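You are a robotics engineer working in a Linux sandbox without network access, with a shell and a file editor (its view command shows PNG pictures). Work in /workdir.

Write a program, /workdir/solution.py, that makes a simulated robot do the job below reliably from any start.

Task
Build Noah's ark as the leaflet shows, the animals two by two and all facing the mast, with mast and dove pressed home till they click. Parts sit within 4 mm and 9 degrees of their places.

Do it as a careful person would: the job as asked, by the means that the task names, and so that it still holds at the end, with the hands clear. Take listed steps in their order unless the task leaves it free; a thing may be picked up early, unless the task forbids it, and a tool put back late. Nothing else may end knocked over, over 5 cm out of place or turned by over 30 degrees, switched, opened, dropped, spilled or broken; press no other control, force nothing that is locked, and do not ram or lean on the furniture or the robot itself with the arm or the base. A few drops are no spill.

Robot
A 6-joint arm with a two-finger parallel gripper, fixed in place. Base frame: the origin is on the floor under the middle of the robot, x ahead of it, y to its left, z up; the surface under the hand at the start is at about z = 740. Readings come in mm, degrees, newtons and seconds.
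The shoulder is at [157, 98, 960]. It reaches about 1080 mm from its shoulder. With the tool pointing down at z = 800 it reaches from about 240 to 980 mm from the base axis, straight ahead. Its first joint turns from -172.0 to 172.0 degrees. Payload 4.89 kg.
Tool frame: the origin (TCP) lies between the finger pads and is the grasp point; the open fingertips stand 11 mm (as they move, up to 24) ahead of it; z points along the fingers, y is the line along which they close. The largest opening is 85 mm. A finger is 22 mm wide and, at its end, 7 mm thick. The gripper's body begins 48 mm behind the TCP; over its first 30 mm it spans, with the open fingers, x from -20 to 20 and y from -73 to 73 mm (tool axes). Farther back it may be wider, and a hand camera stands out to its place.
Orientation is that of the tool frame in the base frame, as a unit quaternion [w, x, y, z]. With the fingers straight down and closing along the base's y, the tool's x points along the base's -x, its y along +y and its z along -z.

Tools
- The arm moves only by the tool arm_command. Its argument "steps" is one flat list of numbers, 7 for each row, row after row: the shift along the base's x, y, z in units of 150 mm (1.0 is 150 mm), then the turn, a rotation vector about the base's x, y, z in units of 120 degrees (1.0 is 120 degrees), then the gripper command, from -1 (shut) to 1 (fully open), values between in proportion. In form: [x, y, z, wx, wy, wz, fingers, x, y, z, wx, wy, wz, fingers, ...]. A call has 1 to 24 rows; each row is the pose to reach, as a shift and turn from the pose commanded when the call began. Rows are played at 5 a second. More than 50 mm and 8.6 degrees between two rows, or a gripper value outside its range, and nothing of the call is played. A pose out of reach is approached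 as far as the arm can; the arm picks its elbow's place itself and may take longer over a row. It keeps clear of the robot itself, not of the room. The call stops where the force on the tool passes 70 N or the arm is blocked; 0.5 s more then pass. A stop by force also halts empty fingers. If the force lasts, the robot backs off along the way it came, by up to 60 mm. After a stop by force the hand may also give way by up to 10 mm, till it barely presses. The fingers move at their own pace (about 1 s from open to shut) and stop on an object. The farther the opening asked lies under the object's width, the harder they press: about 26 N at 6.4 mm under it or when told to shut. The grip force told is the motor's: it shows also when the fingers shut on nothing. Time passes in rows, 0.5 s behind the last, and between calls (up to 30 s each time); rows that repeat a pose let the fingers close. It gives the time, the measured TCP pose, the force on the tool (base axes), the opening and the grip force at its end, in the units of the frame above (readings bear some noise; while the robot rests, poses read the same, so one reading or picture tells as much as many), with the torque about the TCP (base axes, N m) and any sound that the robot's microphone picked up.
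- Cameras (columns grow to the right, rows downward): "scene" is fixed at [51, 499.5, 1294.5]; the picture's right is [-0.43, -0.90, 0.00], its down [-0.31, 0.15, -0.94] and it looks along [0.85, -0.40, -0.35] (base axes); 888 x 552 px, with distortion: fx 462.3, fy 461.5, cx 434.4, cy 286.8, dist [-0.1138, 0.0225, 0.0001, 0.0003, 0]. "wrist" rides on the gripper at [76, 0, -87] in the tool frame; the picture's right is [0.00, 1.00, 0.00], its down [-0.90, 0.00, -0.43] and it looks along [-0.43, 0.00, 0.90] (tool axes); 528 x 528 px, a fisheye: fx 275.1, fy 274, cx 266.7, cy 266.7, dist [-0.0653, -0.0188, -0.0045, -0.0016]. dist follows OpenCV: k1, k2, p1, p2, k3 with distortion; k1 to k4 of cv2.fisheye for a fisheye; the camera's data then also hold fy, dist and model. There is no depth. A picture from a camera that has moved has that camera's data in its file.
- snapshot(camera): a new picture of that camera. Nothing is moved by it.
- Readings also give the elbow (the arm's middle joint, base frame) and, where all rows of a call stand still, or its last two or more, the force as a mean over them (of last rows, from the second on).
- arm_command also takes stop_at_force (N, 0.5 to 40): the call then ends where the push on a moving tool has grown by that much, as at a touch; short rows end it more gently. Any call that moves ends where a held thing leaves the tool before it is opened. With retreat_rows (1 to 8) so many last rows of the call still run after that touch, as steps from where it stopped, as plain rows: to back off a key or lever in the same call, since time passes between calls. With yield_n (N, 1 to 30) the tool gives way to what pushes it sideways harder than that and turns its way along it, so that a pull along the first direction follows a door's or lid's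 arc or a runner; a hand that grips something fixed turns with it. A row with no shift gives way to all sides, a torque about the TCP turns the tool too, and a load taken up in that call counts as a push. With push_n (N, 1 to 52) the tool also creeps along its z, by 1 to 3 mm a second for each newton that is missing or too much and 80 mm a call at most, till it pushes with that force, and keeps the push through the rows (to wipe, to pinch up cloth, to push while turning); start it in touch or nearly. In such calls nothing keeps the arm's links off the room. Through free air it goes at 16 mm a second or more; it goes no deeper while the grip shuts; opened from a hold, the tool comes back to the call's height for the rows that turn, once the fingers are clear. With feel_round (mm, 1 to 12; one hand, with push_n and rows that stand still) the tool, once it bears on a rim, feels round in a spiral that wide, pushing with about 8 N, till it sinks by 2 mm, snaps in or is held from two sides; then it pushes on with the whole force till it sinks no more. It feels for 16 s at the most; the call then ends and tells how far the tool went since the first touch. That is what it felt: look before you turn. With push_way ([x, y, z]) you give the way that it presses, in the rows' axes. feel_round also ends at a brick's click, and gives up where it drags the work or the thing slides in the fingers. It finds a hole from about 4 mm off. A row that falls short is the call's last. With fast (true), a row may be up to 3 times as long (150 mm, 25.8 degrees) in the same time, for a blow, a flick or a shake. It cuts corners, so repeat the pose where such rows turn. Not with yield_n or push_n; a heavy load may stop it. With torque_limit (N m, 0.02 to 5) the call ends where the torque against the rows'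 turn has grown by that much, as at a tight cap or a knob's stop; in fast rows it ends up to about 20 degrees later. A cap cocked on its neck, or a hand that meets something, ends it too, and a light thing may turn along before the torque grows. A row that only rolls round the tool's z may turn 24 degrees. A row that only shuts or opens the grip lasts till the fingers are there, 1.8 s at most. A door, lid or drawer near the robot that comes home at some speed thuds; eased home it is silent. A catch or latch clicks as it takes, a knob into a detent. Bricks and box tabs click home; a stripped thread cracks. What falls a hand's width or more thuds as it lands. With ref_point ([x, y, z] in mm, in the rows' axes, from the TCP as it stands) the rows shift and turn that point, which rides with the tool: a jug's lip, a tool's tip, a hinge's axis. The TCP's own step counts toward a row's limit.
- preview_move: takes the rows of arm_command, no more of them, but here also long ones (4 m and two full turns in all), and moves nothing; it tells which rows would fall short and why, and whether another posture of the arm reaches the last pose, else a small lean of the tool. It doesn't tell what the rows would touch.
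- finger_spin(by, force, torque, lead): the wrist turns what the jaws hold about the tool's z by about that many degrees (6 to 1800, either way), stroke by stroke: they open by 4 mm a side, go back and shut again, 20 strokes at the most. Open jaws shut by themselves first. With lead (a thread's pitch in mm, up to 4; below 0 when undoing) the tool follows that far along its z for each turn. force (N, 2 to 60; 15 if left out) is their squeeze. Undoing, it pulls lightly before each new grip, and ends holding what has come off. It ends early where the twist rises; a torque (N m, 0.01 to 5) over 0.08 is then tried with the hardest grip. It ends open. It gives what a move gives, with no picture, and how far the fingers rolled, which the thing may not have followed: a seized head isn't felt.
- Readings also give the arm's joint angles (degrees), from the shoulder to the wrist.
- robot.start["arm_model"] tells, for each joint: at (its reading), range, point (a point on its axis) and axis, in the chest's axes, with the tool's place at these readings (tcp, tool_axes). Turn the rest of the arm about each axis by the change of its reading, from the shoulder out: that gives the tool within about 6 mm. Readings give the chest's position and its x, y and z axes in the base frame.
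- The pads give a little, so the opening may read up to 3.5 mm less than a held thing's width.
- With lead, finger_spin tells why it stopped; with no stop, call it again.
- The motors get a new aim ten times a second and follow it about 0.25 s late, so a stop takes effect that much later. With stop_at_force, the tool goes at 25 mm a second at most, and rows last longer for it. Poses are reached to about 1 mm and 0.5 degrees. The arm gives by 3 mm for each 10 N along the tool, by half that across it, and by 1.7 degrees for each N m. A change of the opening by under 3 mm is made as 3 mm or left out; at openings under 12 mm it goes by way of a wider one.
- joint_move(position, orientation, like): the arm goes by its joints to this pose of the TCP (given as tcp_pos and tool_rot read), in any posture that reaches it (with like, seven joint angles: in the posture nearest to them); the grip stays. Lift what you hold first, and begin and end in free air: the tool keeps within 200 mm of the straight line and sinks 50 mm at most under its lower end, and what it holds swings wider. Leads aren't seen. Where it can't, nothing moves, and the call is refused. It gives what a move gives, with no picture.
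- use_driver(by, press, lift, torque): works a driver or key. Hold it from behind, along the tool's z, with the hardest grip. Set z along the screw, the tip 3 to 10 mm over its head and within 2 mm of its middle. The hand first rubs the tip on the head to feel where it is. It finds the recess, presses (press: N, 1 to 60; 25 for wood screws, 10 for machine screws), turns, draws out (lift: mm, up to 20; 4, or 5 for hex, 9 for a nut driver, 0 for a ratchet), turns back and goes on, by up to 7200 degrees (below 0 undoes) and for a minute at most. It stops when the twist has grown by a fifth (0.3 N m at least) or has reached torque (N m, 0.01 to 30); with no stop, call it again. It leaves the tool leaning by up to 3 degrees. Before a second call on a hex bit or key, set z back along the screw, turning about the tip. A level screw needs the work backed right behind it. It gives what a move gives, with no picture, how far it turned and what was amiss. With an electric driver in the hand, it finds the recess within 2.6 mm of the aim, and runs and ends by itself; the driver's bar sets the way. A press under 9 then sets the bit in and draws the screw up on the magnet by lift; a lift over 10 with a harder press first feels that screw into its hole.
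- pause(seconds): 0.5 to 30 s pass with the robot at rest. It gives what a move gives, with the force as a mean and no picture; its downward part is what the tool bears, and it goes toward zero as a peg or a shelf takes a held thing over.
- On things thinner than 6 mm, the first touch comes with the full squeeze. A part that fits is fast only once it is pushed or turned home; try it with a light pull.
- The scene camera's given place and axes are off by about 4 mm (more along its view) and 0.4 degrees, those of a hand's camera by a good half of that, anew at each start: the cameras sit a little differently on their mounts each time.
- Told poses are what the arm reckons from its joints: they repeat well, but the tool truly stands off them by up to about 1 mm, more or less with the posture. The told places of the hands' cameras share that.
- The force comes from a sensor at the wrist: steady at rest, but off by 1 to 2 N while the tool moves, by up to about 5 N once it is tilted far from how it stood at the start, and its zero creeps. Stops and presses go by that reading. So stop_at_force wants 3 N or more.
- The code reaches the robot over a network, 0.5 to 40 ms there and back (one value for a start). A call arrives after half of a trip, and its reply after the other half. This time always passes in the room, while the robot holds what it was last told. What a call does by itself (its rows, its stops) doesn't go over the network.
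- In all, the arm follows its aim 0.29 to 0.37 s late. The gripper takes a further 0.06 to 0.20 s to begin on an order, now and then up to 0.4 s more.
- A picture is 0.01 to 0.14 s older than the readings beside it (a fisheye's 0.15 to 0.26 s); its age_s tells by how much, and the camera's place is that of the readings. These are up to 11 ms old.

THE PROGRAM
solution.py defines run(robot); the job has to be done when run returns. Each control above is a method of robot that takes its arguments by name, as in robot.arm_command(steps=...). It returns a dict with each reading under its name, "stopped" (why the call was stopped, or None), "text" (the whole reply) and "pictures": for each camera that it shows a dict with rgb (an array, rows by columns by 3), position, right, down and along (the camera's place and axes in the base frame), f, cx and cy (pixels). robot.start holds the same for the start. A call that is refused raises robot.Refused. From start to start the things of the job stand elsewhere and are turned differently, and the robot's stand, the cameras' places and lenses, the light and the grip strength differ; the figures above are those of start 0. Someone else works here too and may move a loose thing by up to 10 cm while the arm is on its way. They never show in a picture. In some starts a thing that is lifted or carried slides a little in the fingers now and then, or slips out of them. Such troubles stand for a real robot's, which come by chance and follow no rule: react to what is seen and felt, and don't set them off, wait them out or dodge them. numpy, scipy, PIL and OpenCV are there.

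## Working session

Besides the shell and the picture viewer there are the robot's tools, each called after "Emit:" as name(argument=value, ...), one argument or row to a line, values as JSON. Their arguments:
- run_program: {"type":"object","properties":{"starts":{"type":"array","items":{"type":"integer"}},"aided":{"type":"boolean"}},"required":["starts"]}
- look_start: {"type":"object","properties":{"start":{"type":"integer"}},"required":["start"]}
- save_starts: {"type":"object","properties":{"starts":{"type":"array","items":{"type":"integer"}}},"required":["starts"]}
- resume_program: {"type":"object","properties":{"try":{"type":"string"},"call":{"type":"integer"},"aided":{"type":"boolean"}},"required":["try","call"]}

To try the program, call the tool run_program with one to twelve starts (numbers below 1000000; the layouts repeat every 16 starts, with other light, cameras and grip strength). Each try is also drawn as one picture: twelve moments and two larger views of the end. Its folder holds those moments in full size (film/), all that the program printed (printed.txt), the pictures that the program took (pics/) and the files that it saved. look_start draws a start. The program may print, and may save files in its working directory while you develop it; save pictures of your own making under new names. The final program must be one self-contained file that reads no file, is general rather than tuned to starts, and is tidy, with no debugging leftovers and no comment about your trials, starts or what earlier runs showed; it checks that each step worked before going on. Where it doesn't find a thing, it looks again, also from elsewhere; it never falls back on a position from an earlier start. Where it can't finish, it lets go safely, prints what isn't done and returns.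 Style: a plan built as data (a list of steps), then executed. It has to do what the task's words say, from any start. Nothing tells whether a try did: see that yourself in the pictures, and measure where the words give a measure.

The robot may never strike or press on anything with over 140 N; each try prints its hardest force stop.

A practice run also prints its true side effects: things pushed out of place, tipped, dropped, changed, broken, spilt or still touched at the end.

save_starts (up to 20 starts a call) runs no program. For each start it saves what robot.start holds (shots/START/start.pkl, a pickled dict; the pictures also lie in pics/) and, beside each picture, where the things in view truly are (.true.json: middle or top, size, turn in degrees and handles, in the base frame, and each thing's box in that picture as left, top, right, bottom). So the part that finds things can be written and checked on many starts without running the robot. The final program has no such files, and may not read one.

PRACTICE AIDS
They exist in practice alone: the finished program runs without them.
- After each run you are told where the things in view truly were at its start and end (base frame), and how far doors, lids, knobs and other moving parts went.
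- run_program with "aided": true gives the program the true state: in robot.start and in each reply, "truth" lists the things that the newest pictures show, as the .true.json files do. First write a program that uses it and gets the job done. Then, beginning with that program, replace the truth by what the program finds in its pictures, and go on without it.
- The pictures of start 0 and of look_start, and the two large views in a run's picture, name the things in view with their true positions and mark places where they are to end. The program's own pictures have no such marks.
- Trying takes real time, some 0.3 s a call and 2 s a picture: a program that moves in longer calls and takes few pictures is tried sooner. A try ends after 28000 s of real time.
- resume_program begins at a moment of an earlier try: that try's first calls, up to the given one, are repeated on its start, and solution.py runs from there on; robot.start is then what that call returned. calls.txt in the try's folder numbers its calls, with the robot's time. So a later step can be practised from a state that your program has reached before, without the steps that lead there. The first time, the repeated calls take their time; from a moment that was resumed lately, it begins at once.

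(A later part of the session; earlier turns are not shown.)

View /workdir/v/m0.png

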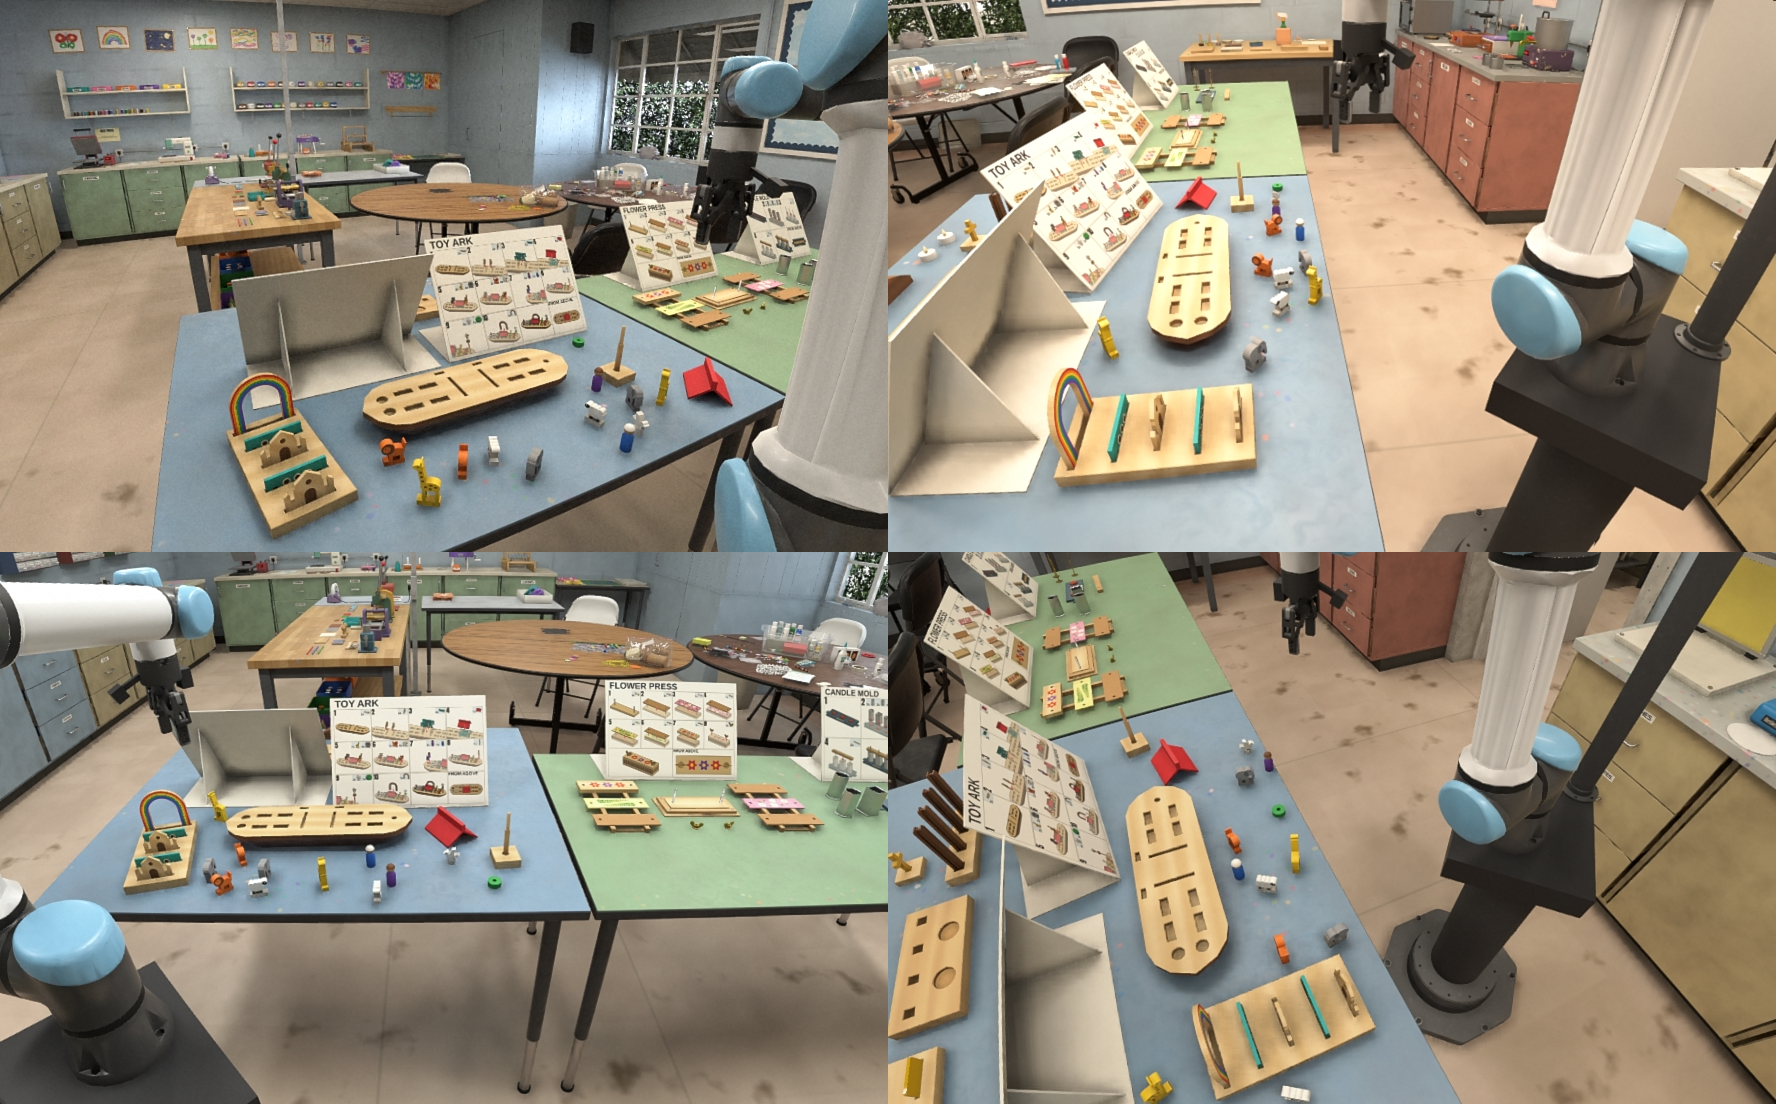

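View /workdir/v/m1.png

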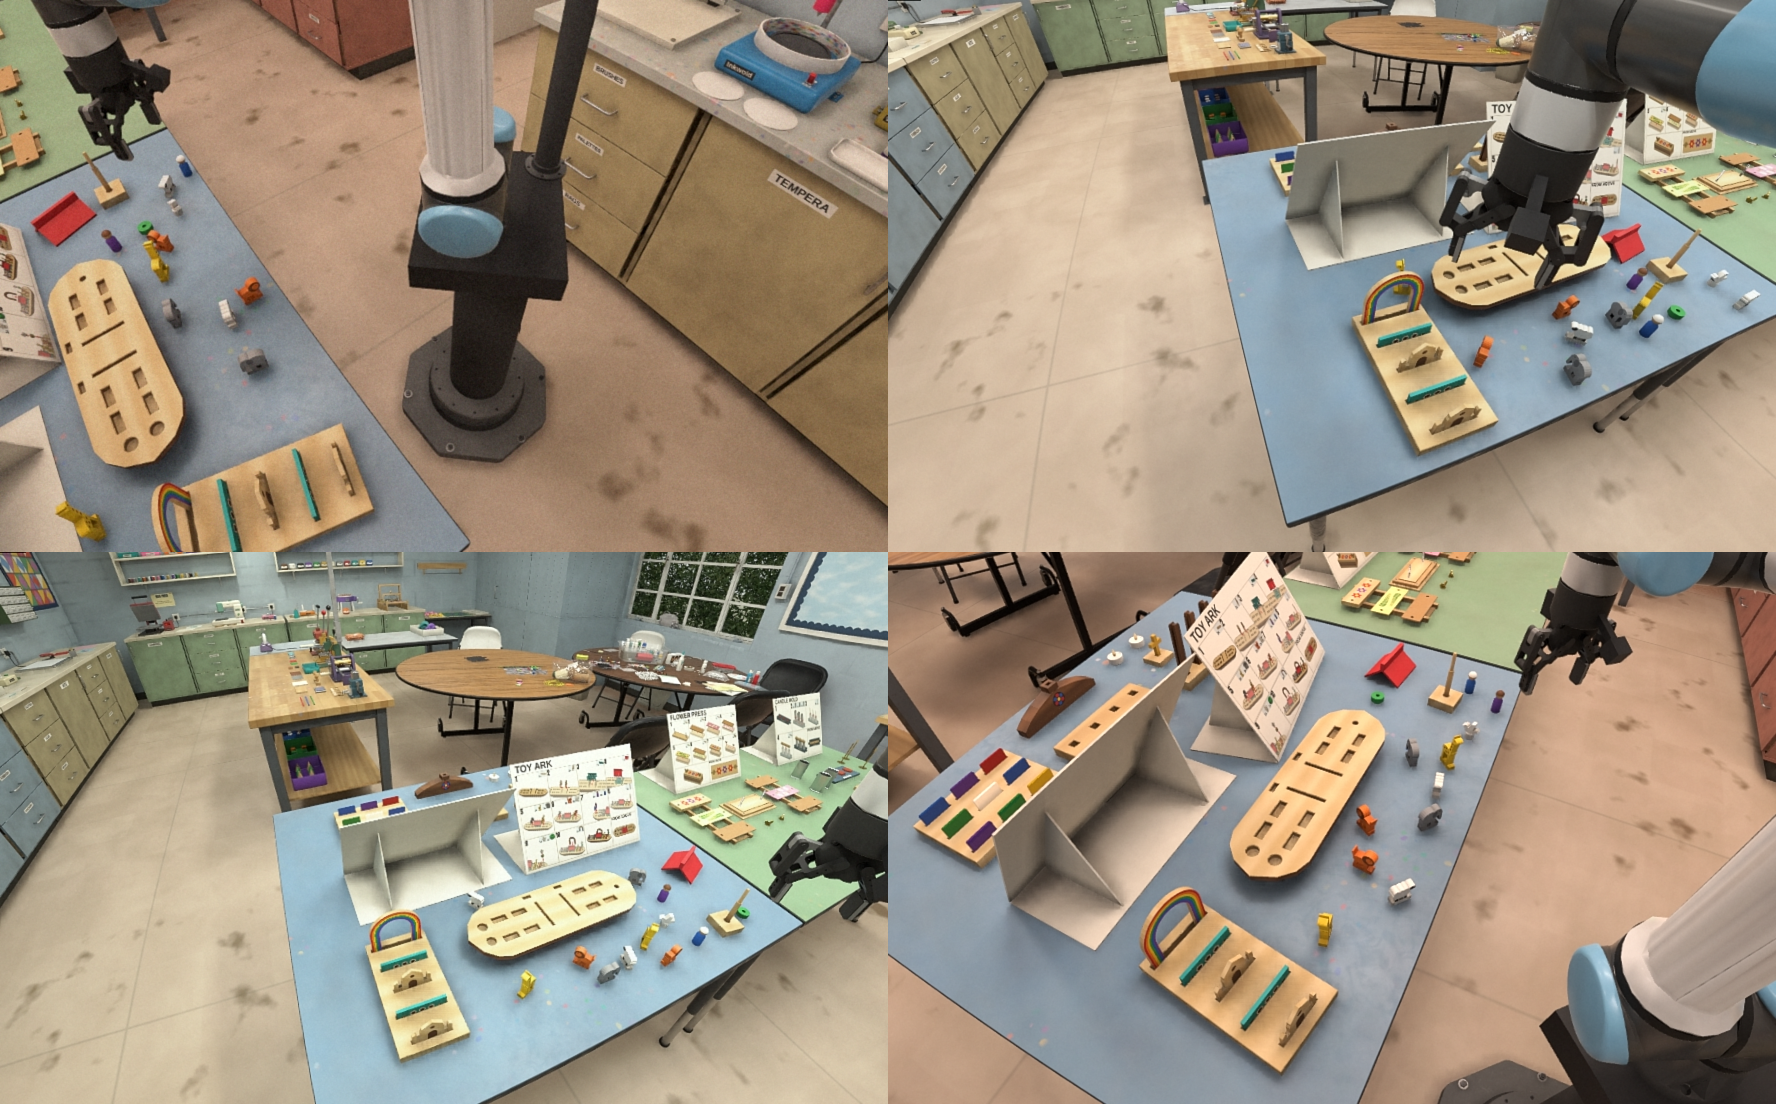

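View /workdir/v/m2.png

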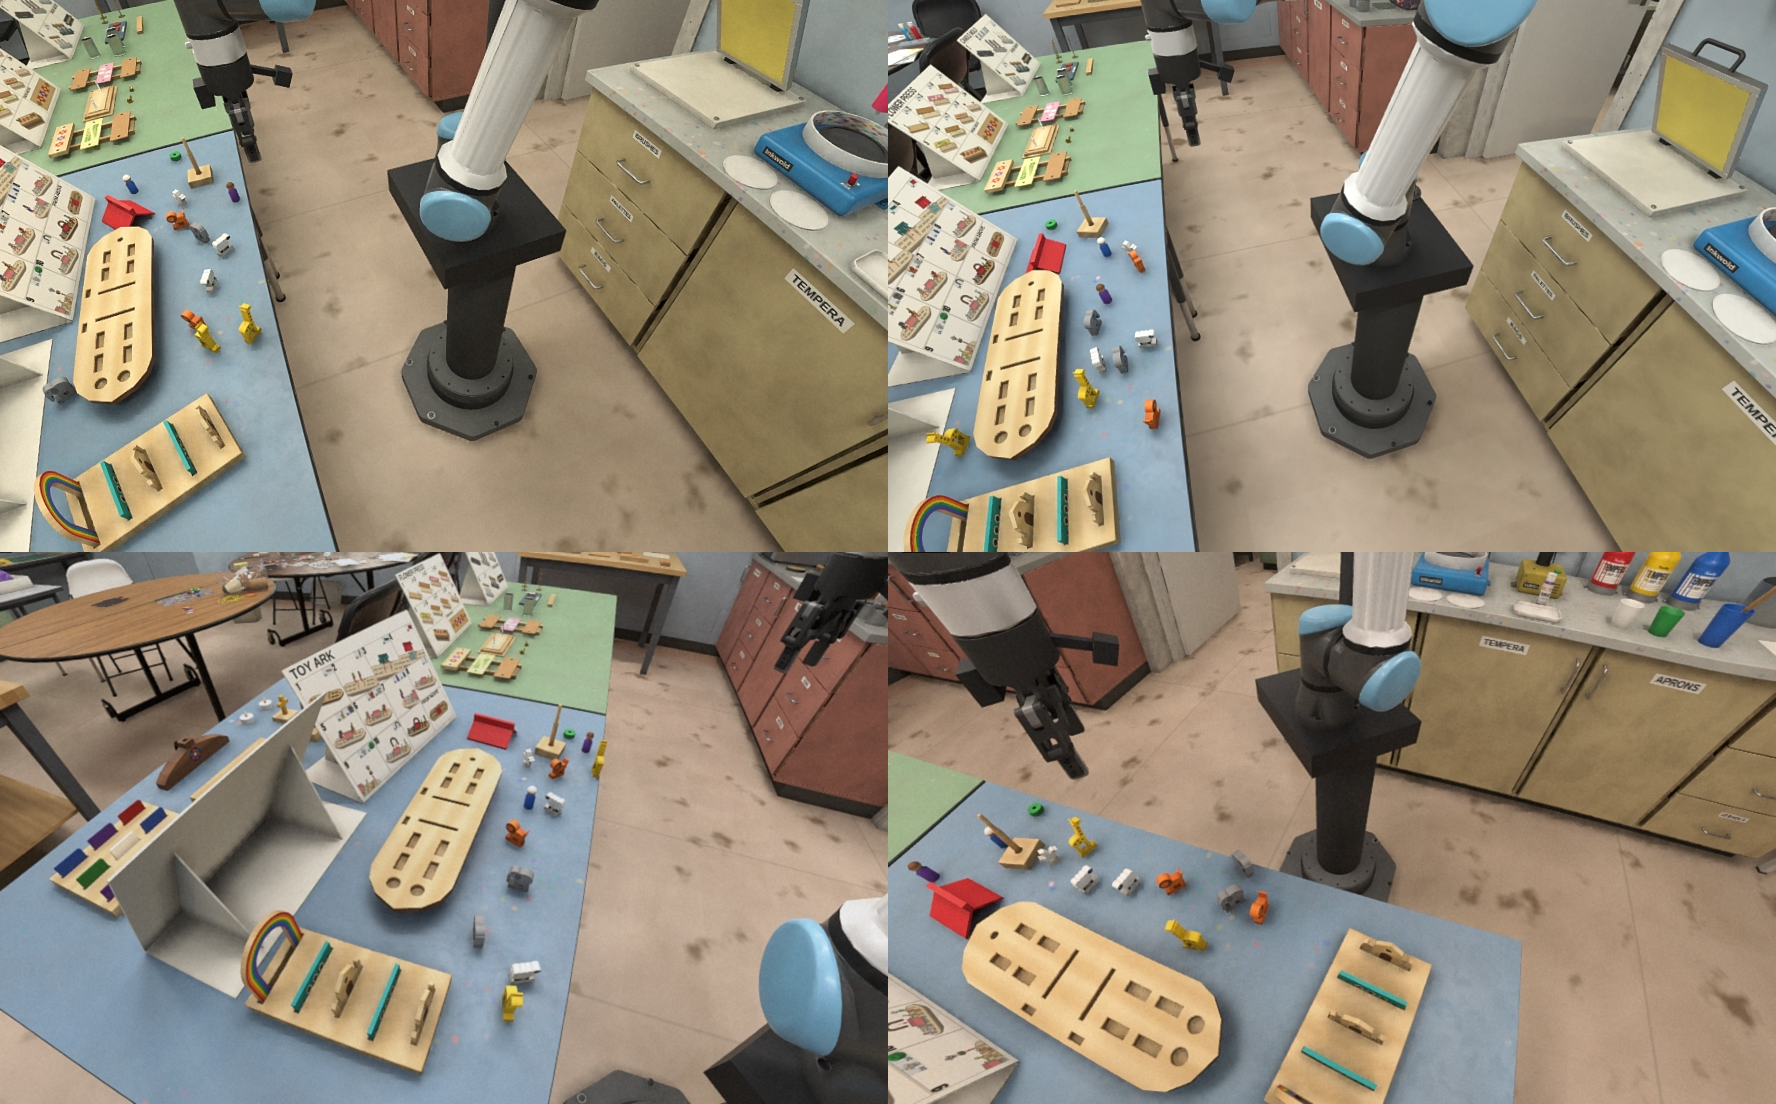

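View /workdir/v/m3.png

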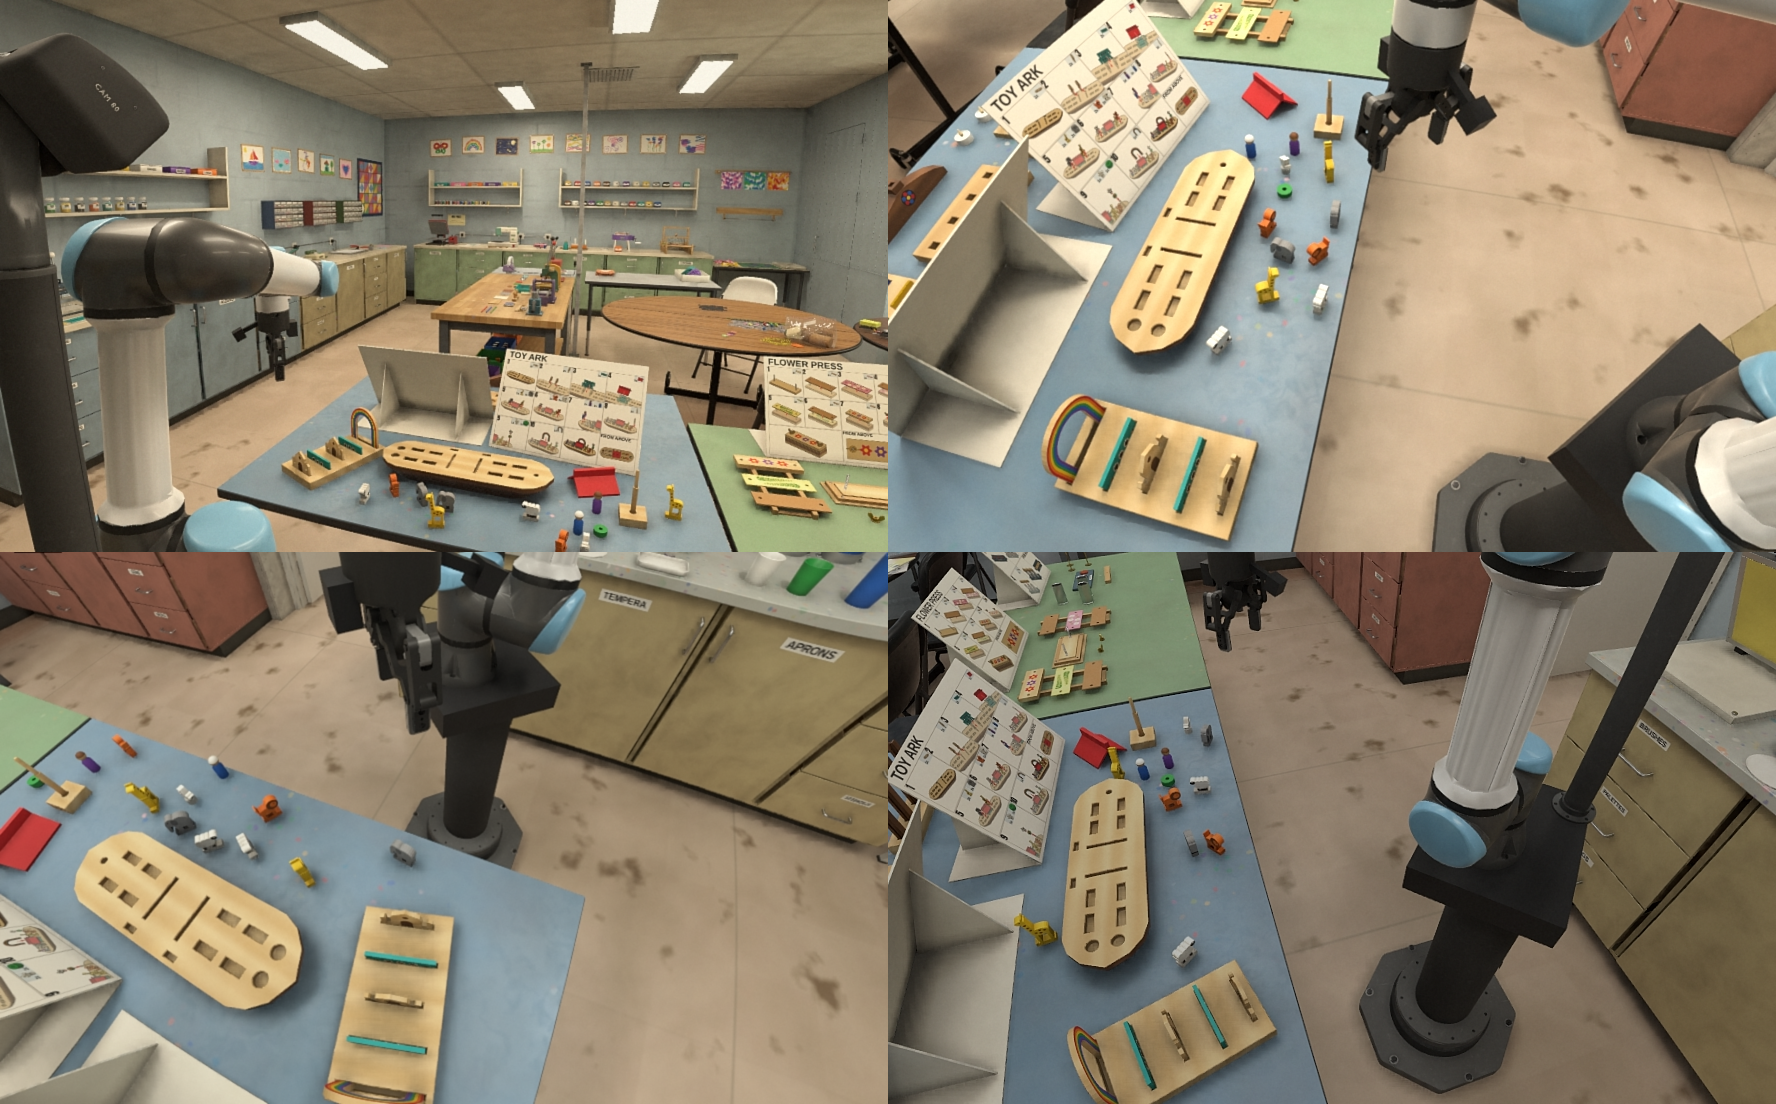

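```bash
cd /workdir; mkdir -p dev; cat > dev/base.py <<'EOF'
import numpy as np, cv2, pickle
from scipy.spatial.transform import Rotation as Rot

class Cam:
    def __init__(s, p):
        s.rgb=p.get('rgb'); s.o=np.array(p['position'],float)
        R=np.array([p['right'],p['down'],p['along']],float).T
        u,_,vt=np.linalg.svd(R); s.R=u@vt
        s.K=np.array([[p['f'],0,p['cx']],[0,p.get('fy',p['f']),p['cy']],[0,0,1.]])
        s.D=np.array(p['dist'],float); s.fish=p['model']=='fisheye'
    def proj(s,P):
        P=np.asarray(P,float); q=(P-s.o)@s.R
        x,y,z=q[...,0],q[...,1],q[...,2]
        if s.fish:
            r=np.hypot(x,y)+1e-12; th=np.arctan2(r,z); t2=th*th; k=s.D
            d=th*(1+t2*(k[0]+t2*(k[1]+t2*(k[2]+t2*k[3]))))/r
            d=np.where(th>1.25,1e3/r,d)
            a,b=x*d,y*d
        else:
            a,b=x/z,y/z; r2=a*a+b*b; k=s.D; g=1+k[0]*r2+k[1]*r2*r2+k[4]*r2**3
            a,b=a*g+2*k[2]*a*b+k[3]*(r2+2*a*a), b*g+k[2]*(r2+2*b*b)+2*k[3]*a*b
        return np.stack([a*s.K[0,0]+s.K[0,2],b*s.K[1,1]+s.K[1,2]],-1)
    def ray(s,uv):
        uv=np.asarray(uv,float).reshape(-1,1,2)
        n=(cv2.fisheye.undistortPoints(uv,s.K,s.D) if s.fish else cv2.undistortPoints(uv,s.K,s.D)).reshape(-1,2)
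        d=np.c_[n,np.ones(len(n))]@s.R.T
        return d/np.linalg.norm(d,axis=1,keepdims=True)
    def onz(s,uv,z):
        d=s.ray(uv); return s.o+d*((z-s.o[2])/d[:,2:])
    def plane(s,o,ex,ey,xr,yr,res,img=None):
        xs=np.arange(xr[0],xr[1],res); ys=np.arange(yr[1],yr[0],-res)
        P=np.asarray(o,float)+xs[None,:,None]*np.asarray(ex,float)+ys[:,None,None]*np.asarray(ey,float)
        uv=s.proj(P).astype(np.float32)
        return cv2.remap(s.rgb if img is None else img,uv[...,0],uv[...,1],cv2.INTER_CUBIC)

def qR(q): return Rot.from_quat([q[1],q[2],q[3],q[0]]).as_matrix()
def Rz(a): return Rot.from_euler('z',a,degrees=True).as_matrix()
def Ry(a): return Rot.from_euler('y',a,degrees=True).as_matrix()
DOWN=np.diag([-1.,1,-1])
def tool(yaw,pitch=0): return Rz(yaw)@Ry(-pitch)@DOWN
CAMP=np.array([76,0,-87.])
class Arm:
    def __init__(s,robot):
        s.r=robot; s.last=robot.start; s.sync(); s.g=1.0; s.n=0; s.log=[]
    def sync(s):
        s.p=np.array(s.last['tcp_pos'],float); s.R=qR(s.last['tool_rot'])
    def go(s,p=None,R=None,g=None,step=45,**kw):
        p=s.p if p is None else np.array(p,float); R=s.R if R is None else R
        if g is not None: s.g=g
        w=Rot.from_matrix(R@s.R.T).as_rotvec(degrees=True); d=p-s.p
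        n=int(max(1,np.ceil(np.linalg.norm(d)/step),np.ceil(np.linalg.norm(w)/8)))
        done=0
        while done<n:
            m=min(24,n-done); rows=[]
            for i in range(1,m+1): rows+=list(d*i/n/150)+list(w*i/n/120)+[s.g]
            s.last=s.r.arm_command(steps=[float(x) for x in rows],**kw); done+=m
            if s.last['stopped']:
                print('STOP',s.last['text']); s.sync(); return s.last
        s.p=p; s.R=R
        return s.last
    def snap(s,name,cam='wrist'):
        s.last=s.r.pause(seconds=0.5)
        r=s.r.snapshot(camera=cam); p=dict(r['pictures'][cam]); p['tcp']=s.last['tcp_pos']; p['rot']=s.last['tool_rot']; p['truth']=r.get('truth')
        pickle.dump(p,open(f'{name}.pkl','wb')); return Cam(p)
    def view(s,target,yaw,pitch,dist,name):
        R=tool(yaw,pitch); al=R@np.array([-0.4306,0,0.9025])
        s.go(np.array(target)-al*dist-R@CAMP,R); print(name,s.p.round(1),s.last['tcp_pos'],s.last['joint angles'])
        return s.snap(name)
EOF
python3 -c "
import sys; sys.path.insert(0,'dev')
from base import *
s=pickle.load(open('shots/0/start.pkl','rb'))
c=Cam(s['pictures']['scene']); w=Cam(s['pictures']['wrist'])
print(c.onz([[450,365],[590,330],[253,408],[440,368],[578,345],[617,382],[640,428]],740))
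def tri(a,b):
    d1=c.ray([a])[0]; d2=w.ray([b])[0]
    t=np.linalg.lstsq(np.c_[d1,-d2],w.o-c.o,rcond=None)[0]; return c.o+t[0]*d1, w.o+t[1]*d2
print(w.onz([[240,355]],740))
for z in (900,950,1000): print(c.onz([[424,239],[562,225],[232,278],[432,254]],z))
"
```

```text
[[ 905.4424364    55.99053789  740.        ]
 [ 906.87285665 -383.29648999  740.        ]
 [ 915.68643943  503.71553689  740.        ]
 [ 902.98639493   83.58435137  740.        ]
 [ 851.72319582 -290.69968408  740.        ]
 [ 671.59730595 -247.21462756  740.        ]
 [ 527.36766916 -162.67358324  740.        ]]
[[ 904.49807516 -351.99151176  740.        ]]
[[1457.11828292 -123.65439774  900.        ]
 [1434.15733332 -704.61102768  900.        ]
 [1305.28259618  502.52862657  900.        ]
 [1279.03520675  -70.99300864  900.        ]]
[[1278.90303794  -44.67411919  950.        ]
 [1258.85222136 -551.99873013  950.        ]
 [1146.31141796  502.14477022  950.        ]
 [1123.39069385    1.31282262  950.        ]]
[[1100.68779295   34.30615936 1000.        ]
 [1083.54710941 -399.38643258 1000.        ]
 [ 987.34023974  501.76091388 1000.        ]
 [ 967.74618095   73.61865388 1000.        ]]
```

```bash
cd /workdir; cat dev/base.py > solution.py; cat >> solution.py <<'EOF'
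def run(robot):
    a=Arm(robot)
    print(robot.start.get('truth'))
    a.go([620,-160,1100],tool(0,0))
    a.view([980,-155,875],0,35,330,'leaf_all')
    k=0
    for h in (0.8,0.5,0.25):
        for y in ((-10,-110,-210,-310) if h!=0.5 else (-310,-210,-110,-10)):
            a.view([905+155*h,y,740+270*h],0,30,185,f'leaf_{k}'); k+=1
    a.go([750,-200,1050],tool(0,0))
    for i,y in enumerate((-60,91,240)):
        a.view([752,y,786],0,-20,230,f'hull_{i}')
    a.go([600,400,1050],tool(0,0))
    a.view([700,470,760],0,-20,300,'rack_top')
    a.view([600,451,780],11,25,200,'rack_front')
    a.go([600,400,1050],tool(0,0))
    a.go([600,-200,1050],tool(0,0))
    a.view([556,-389,766],0,0,200,'roof')
    a.view([851,-290,750],0,-10,190,'ring')
    a.go([700,-250,1000],tool(0,0))
    a.view([527,-162,760],0,0,200,'dove')
    a.go([600,-250,1000],tool(0,0))
EOF
```

```text
(no output)
```

Emit:
run_program(
  starts=[0],
  aided=true,
)

```text
start 0: the program ran to its end; ended at 73 s after 70 calls; force stops 0; side effects: none; picture: runs/002_start0/film.png
truly, at the start (base frame, mm): ark hull middle [752.0, 91.0, 763.0], turned -89.0 degrees; cabin gable middle [595.0, 451.0, 782.0], turned -79.0 degrees; cabin wall middle [649.0, 462.0, 764.0], turned -79.0 degrees; cabin gable middle [703.0, 472.0, 782.0], turned -79.0 degrees; cabin wall middle [757.0, 483.0, 764.0], turned -79.0 degrees; cabin roof middle [556.0, -389.0, 766.0], turned 134.0 degrees; wooden sheep middle [584.0, -84.0, 760.0], turned 16.0 degrees; wooden giraffe middle [540.0, 286.0, 782.0], turned 58.0 degrees; wooden lion middle [647.0, 301.0, 764.0], turned 85.0 degrees; wooden elephant middle [521.0, 103.0, 764.0], turned 125.0 degrees; wooden lion middle [576.0, 206.0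, 764.0], turned 149.0 degrees; wooden elephant middle [586.0, -192.0, 764.0], turned 160.0 degrees; wooden sheep middle [580.0, 145.0, 760.0], turned 157.0 degrees; wooden giraffe middle [571.0, -258.0, 782.0], turned 119.0 degrees; blue peg doll middle [498.0, -81.0, 767.0], turned 165.0 degrees; purple peg doll middle [670.0, -170.0, 767.0], turned 169.0 degrees
truly, at the end (base frame, mm): ark hull middle [752.0, 91.0, 763.0], turned -89.0 degrees; cabin gable middle [595.0, 451.0, 782.0], turned -79.0 degrees; cabin wall middle [649.0, 462.0, 764.0], turned -79.0 degrees; cabin gable middle [703.0, 472.0, 782.0], turned -79.0 degrees; cabin wall middle [757.0, 483.0, 764.0], turned -79.0 degrees; cabin roof middle [556.0, -389.0, 766.0], turned 134.0 degrees; wooden sheep middle [584.0, -84.0, 760.0], turned 16.0 degrees; wooden giraffe middle [540.0, 286.0, 782.0], turned 58.0 degrees; wooden lion middle [647.0, 301.0, 764.0], turned 85.0 degrees; wooden elephant middle [521.0, 103.0, 764.0], turned 125.0 degrees; wooden lion middle [576.0, 206.0, 764.0], turned 149.0 degrees; wooden elephant middle [586.0, -192.0, 764.0], turned 160.0 degrees; wooden sheep middle [580.0, 145.0, 760.0], turned 157.0 degrees; wooden giraffe middle [571.0, -258.0, 782.0], turned 119.0 degrees; blue peg doll middle [498.0, -81.0, 767.0], turned 165.0 degrees; purple peg doll middle [670.0, -170.0, 767.0], turned 169.0 degrees
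0, 'tilt': 0, 'foot_top_z': [740.0, 780.0]}, {'name': 'wooden giraffe', 'centre': [571.0, -258.0, 782.0], 'size': [41.0, 14.0, 84.0], 'yaw': 119.0, 'tilt': 0, 'foot_top_z': [740.0, 824.0]}, {'name': 'blue peg doll', 'centre': [498.0, -81.0, 767.0], 'size': [21.0, 20.0, 54.0], 'yaw': 165.0, 'tilt': 0, 'foot_top_z': [740.0, 794.0]}, {'name': 'purple peg doll', 'centre': [670.0, -170.0, 767.0], 'size': [21.0, 20.0, 54.0], 'yaw': 169.0, 'tilt': 0, 'foot_top_z': [740.0, 794.0]}]
leaf_all [ 804.9 -155.  1009.8] [804.5, -154.6, 1010.0] [-26.7, 25.4, 0.0, 93.1, 150.2, 75.1, -22.8]
leaf_0 [ 985.8  -10.  1023.4] [985.5, -10.4, 1023.7] [-10.4, 48.6, 0.0, 49.7, 127.9, 84.7, -8.9]
leaf_1 [ 985.8 -110.  1023.4] [986.0, -109.6, 1023.3] [-17.3, 49.9, 0.0, 47.3, 125.9, 81.4, -15.0]
leaf_2 [ 985.8 -210.  1023.4] [986.1, -210.1, 1023.8] [-23.9, 53.5, 0.0, 40.2, 121.5, 78.2, -20.9]
leaf_3 [ 985.8 -310.  1023.4] [985.9, -309.1, 1023.6] [-30.0, 60.9, 0.0, 25.8, 113.1, 75.4, -26.5]
leaf_4 [ 939.3 -310.   942.4] [939.4, -309.1, 942.9] [-31.6, 53.3, 0.0, 52.3, 131.8, 74.7, -28.0]
leaf_5 [ 939.3 -210.   942.4] [939.5, -208.8, 942.6] [-25.2, 48.6, 0.0, 61.6, 137.7, 77.7, -22.2]
leaf_6 [ 939.3 -110.   942.4] [939.2, -110.0, 942.5] [-18.4, 45.9, 0.0, 66.8, 141.4, 80.9, -16.0]
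leaf_7 [939.3 -10.  942.4] [939.1, -10.4, 942.3] [-11.0, 45.0, 0.0, 68.8, 143.3, 84.5, -9.5]
leaf_8 [900.6 -10.  874.9] [900.4, -9.7, 874.4] [-11.5, 44.9, 0.0, 80.4, 154.7, 84.2, -10.0]
leaf_9 [ 900.6 -110.   874.9] [900.4, -109.2, 874.7] [-19.3, 45.6, 0.0, 78.6, 152.7, 80.3, -16.8]
leaf_10 [ 900.6 -210.   874.9] [900.4, -209.2, 875.1] [-26.6, 47.9, 0.0, 73.9, 148.9, 76.9, -23.4]
leaf_11 [ 900.6 -310.   874.9] [900.7, -310.1, 875.2] [-33.2, 51.9, 0.0, 65.5, 143.0, 74.0, -29.5]
hull_0 [771.6 -60.  907.2] [771.8, -60.1, 906.9] [-14.0, 46.7, 0.0, 55.7, 82.7, 94.9, -13.2]
hull_1 [771.6  91.  907.2] [771.0, 90.6, 906.7] [-3.1, 47.1, 0.0, 54.9, 81.7, 91.2, -2.9]
hull_2 [771.6 240.  907.2] [771.2, 240.3, 907.2] [7.6, 52.4, 0.0, 44.9, 77.3, 87.5, 7.1]
rack_top [712.9 470.  950.9] [712.3, 469.8, 951.0] [23.7, 63.2, 0.0, 18.3, 63.1, 81.9, 22.4]
rack_front [552.2 441.7 860.5] [552.0, 442.0, 860.6] [33.7, 29.0, 0.0, 108.8, 160.8, 99.3, 20.9]
roof [ 545.9 -389.   859.5] [545.7, -389.4, 859.3] [-51.1, 27.3, 0.0, 99.7, 127.0, 90.0, -51.2]
ring [ 859.9 -290.   834.2] [859.9, -289.2, 834.1] [-27.6, 67.2, 0.0, 28.2, 86.3, 94.6, -27.2]
dove [ 516.9 -162.   853.5] [517.0, -161.8, 853.2] [-35.6, 12.4, 0.0, 123.1, 135.4, 89.9, -35.5]
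```

```bash
cd /workdir; ls runs/002_start0 runs/002_start0/*/; head -c 1500 runs/002_start0/calls.txt; python3 -c "
import sys; sys.path.insert(0,'dev')
from base import *
import glob
d=glob.glob('runs/002_start0/**/leaf_all.pkl',recursive=True)[0][:-12]
L=lambda n: pickle.load(open(d+n+'.pkl','rb'))['rgb'][::-1,::-1,::-1]
cv2.imwrite('v/a.png',cv2.resize(L('leaf_all'),None,fx=2.5,fy=2.5,interpolation=cv2.INTER_CUBIC))
"
```

```text
runs/002_start0:
calls.txt
dove.pkl
film
film.png
hull_0.pkl
hull_1.pkl
hull_2.pkl
leaf_0.pkl
leaf_1.pkl
leaf_10.pkl
leaf_11.pkl
leaf_2.pkl
leaf_3.pkl
leaf_4.pkl
leaf_5.pkl
leaf_6.pkl
leaf_7.pkl
leaf_8.pkl
leaf_9.pkl
leaf_all.pkl
pics
printed.txt
rack_front.pkl
rack_top.pkl
ring.pkl
roof.pkl
solution.py

runs/002_start0/film/:
00_0s.png
01_7s.png
02_12s.png
03_24s.png
04_29s.png
05_35s.png
06_40s.png
07_46s.png
08_54s.png
09_65s.png
10_71s.png
11_73s.png

runs/002_start0/pics/:
000_scene.json
000_scene.png
000_wrist.json
000_wrist.png
004_wrist.json
004_wrist.png
008_wrist.json
008_wrist.png
011_wrist.json
011_wrist.png
015_wrist.json
015_wrist.png
018_wrist.json
018_wrist.png
022_wrist.json
022_wrist.png
025_wrist.json
025_wrist.png
029_wrist.json
029_wrist.png
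032_wrist.json
032_wrist.png
036_wrist.json
036_wrist.png
039_wrist.json
039_wrist.png
042_wrist.json
042_wrist.png
046_wrist.json
046_wrist.png
051_wrist.json
051_wrist.png
054_wrist.json
054_wrist.png
058_wrist.json
058_wrist.png
062_wrist.json
062_wrist.png
066_wrist.json
066_wrist.png
072_wrist.json
072_wrist.png
076_wrist.json
076_wrist.png
081_wrist.json
081_wrist.png
1 1.5 s arm_command
2 3.1 s arm_command
3 4.2 s pause
4 4.2 s snapshot
5 6.9 s arm_command
6 7.9 s pause
7 8.0 s snapshot
8 10.1 s arm_command
9 11.1 s pause
10 11.1 s snapshot
11 12.5 s arm_command
12 13.5 s pause
13 13.5 s snapshot
14 14.8 s arm_command
15 15.8 s pause
16 15.8 s snapshot
17 17.2 s arm_command
18 18.2 s pause
19 18.3 s snapshot
20 19.7 s arm_command
21 20.7 s pause
22 20.7 s snapshot
23 22.9 s arm_command
24 23.9 s pause
25 23.9 s snapshot
26 25.1 s arm_command
27 26.2 s pause
28 26.2 s snapshot
29 28.1 s arm_command
30 29.1 s pause
31 29.2 s snapshot
32 30.4 s arm_command
33 31.4 s pause
34 31.4 s snapshot
35 32.7 s arm_command
36 33.7 s pause
37 33.7 s snapshot
38 35.0 s arm_command
39 36.0 s pause
40 36.0 s snapshot
41 38.8 s arm_command
42 40.4 s arm_command
43 41.5 s pause
44 41.5 s snapshot
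45 42.9 s arm_command
46 43.9 s pause
47 44.0 s snapshot
48 45.4 s arm_command
49 46.4 s pause
50 46.4 s snapshot
51 48.5 s arm_command
52 50.0 s arm_command
53 51.0 s pause
54 51.0 s snapshot
55 53.8 s arm_command
56 54.8 s pause
57 54.9 s snapshot
58 56.5 s arm_command
59 60.1 s arm_command
60 62.2 s arm_command
61 63.2 s pause
62 63.2 s snapshot
63 65.5 s arm_command
64 66.5 s pause
65 66.5 s snapshot
66 68.3 s arm_command
67 70.2 s arm_command
68 71.2 s pause
69 71.2 s snapshot
70 72.9 s arm_command
```

View /workdir/v/a.png

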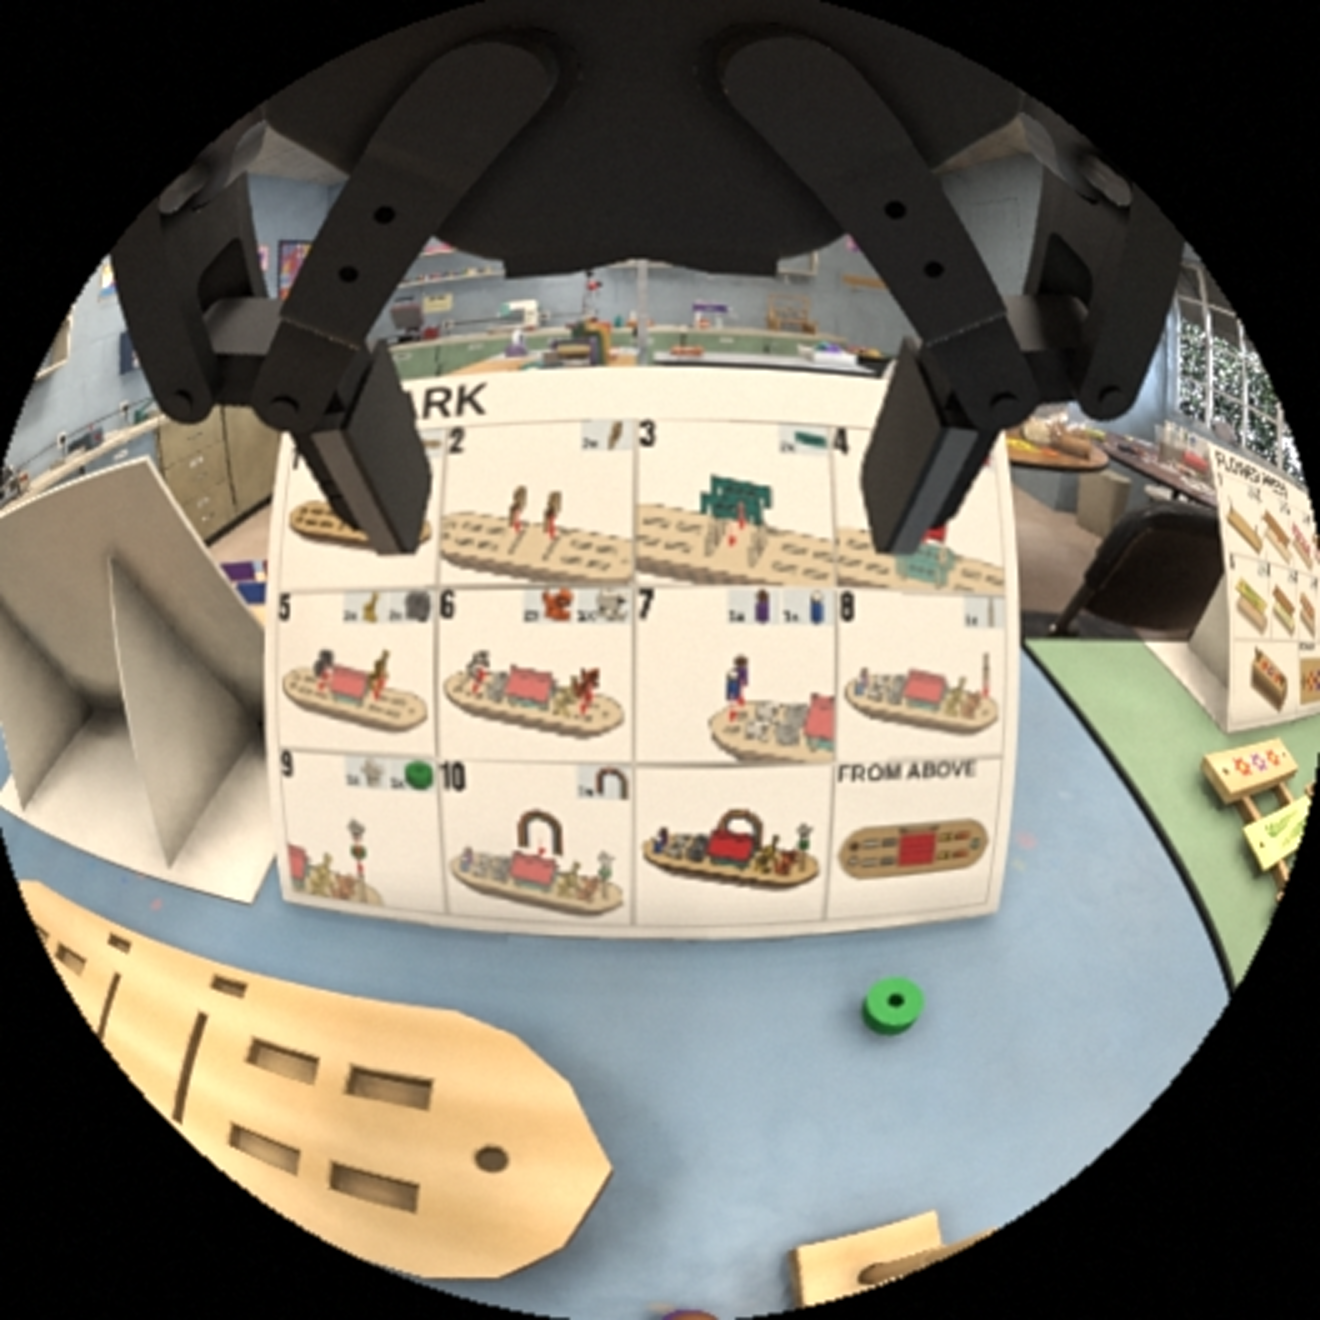

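View /workdir/runs/002_start0/film.png

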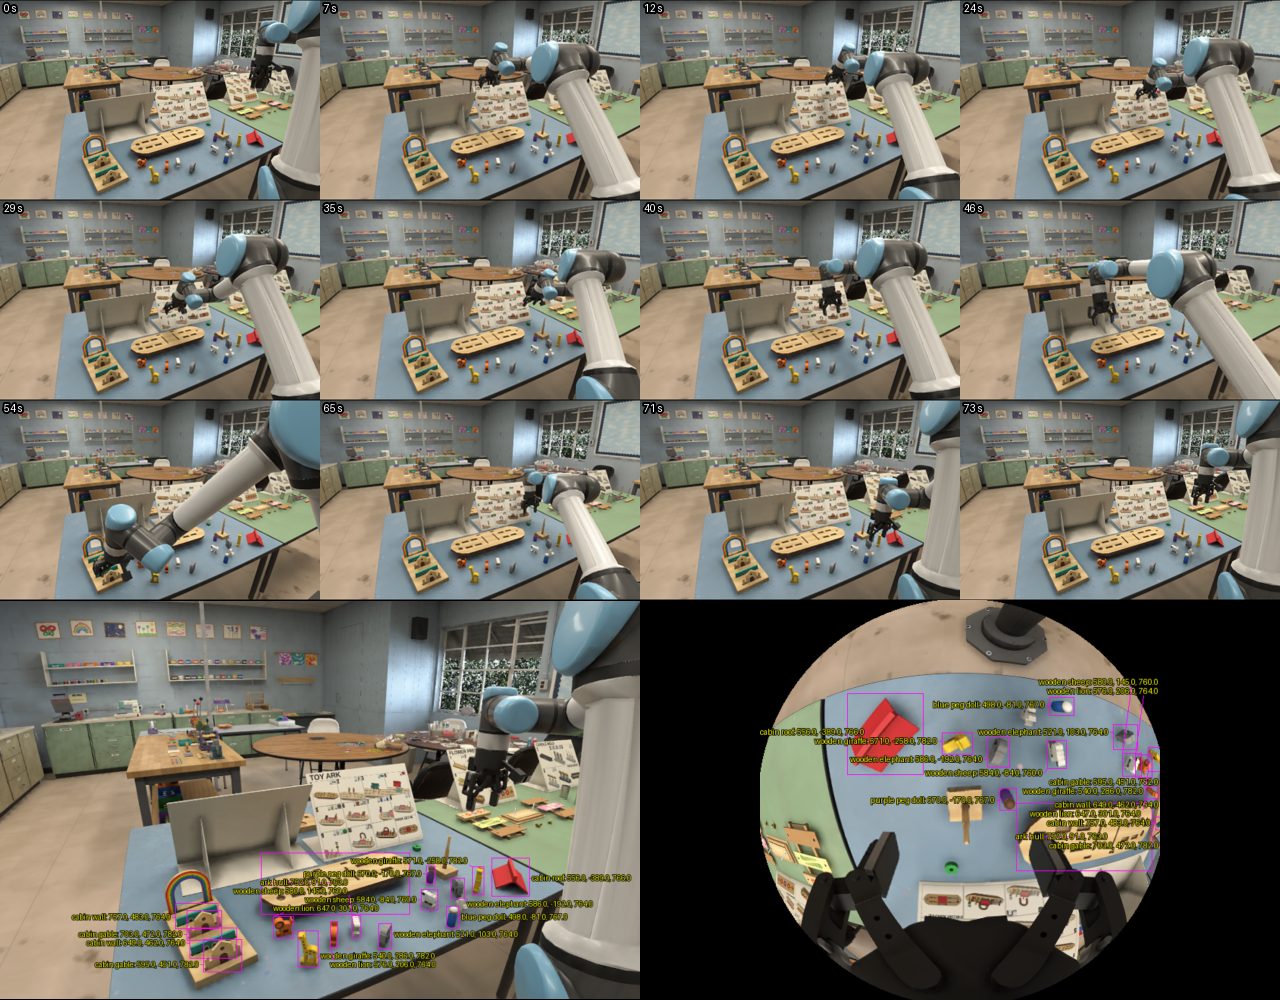

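```bash
cd /workdir; python3 -c "
import sys; sys.path.insert(0,'dev')
from base import *
d='runs/002_start0/'
L=lambda n: pickle.load(open(d+n+'.pkl','rb'))['rgb'][::-1,::-1,::-1]
Z=lambda n: cv2.resize(L(n)[130:390,110:410],None,fx=3,fy=3,interpolation=cv2.INTER_CUBIC)
for j,ids in enumerate(([0,1,2,3],[7,6,5,4],[8,9,10,11])):
    z=[Z(f'leaf_{i}') for i in ids]
    cv2.imwrite(f'v/l{j}.jpg',np.vstack([np.hstack(z[:2]),np.hstack(z[2:])]))
"
```

```text
(no output)
```

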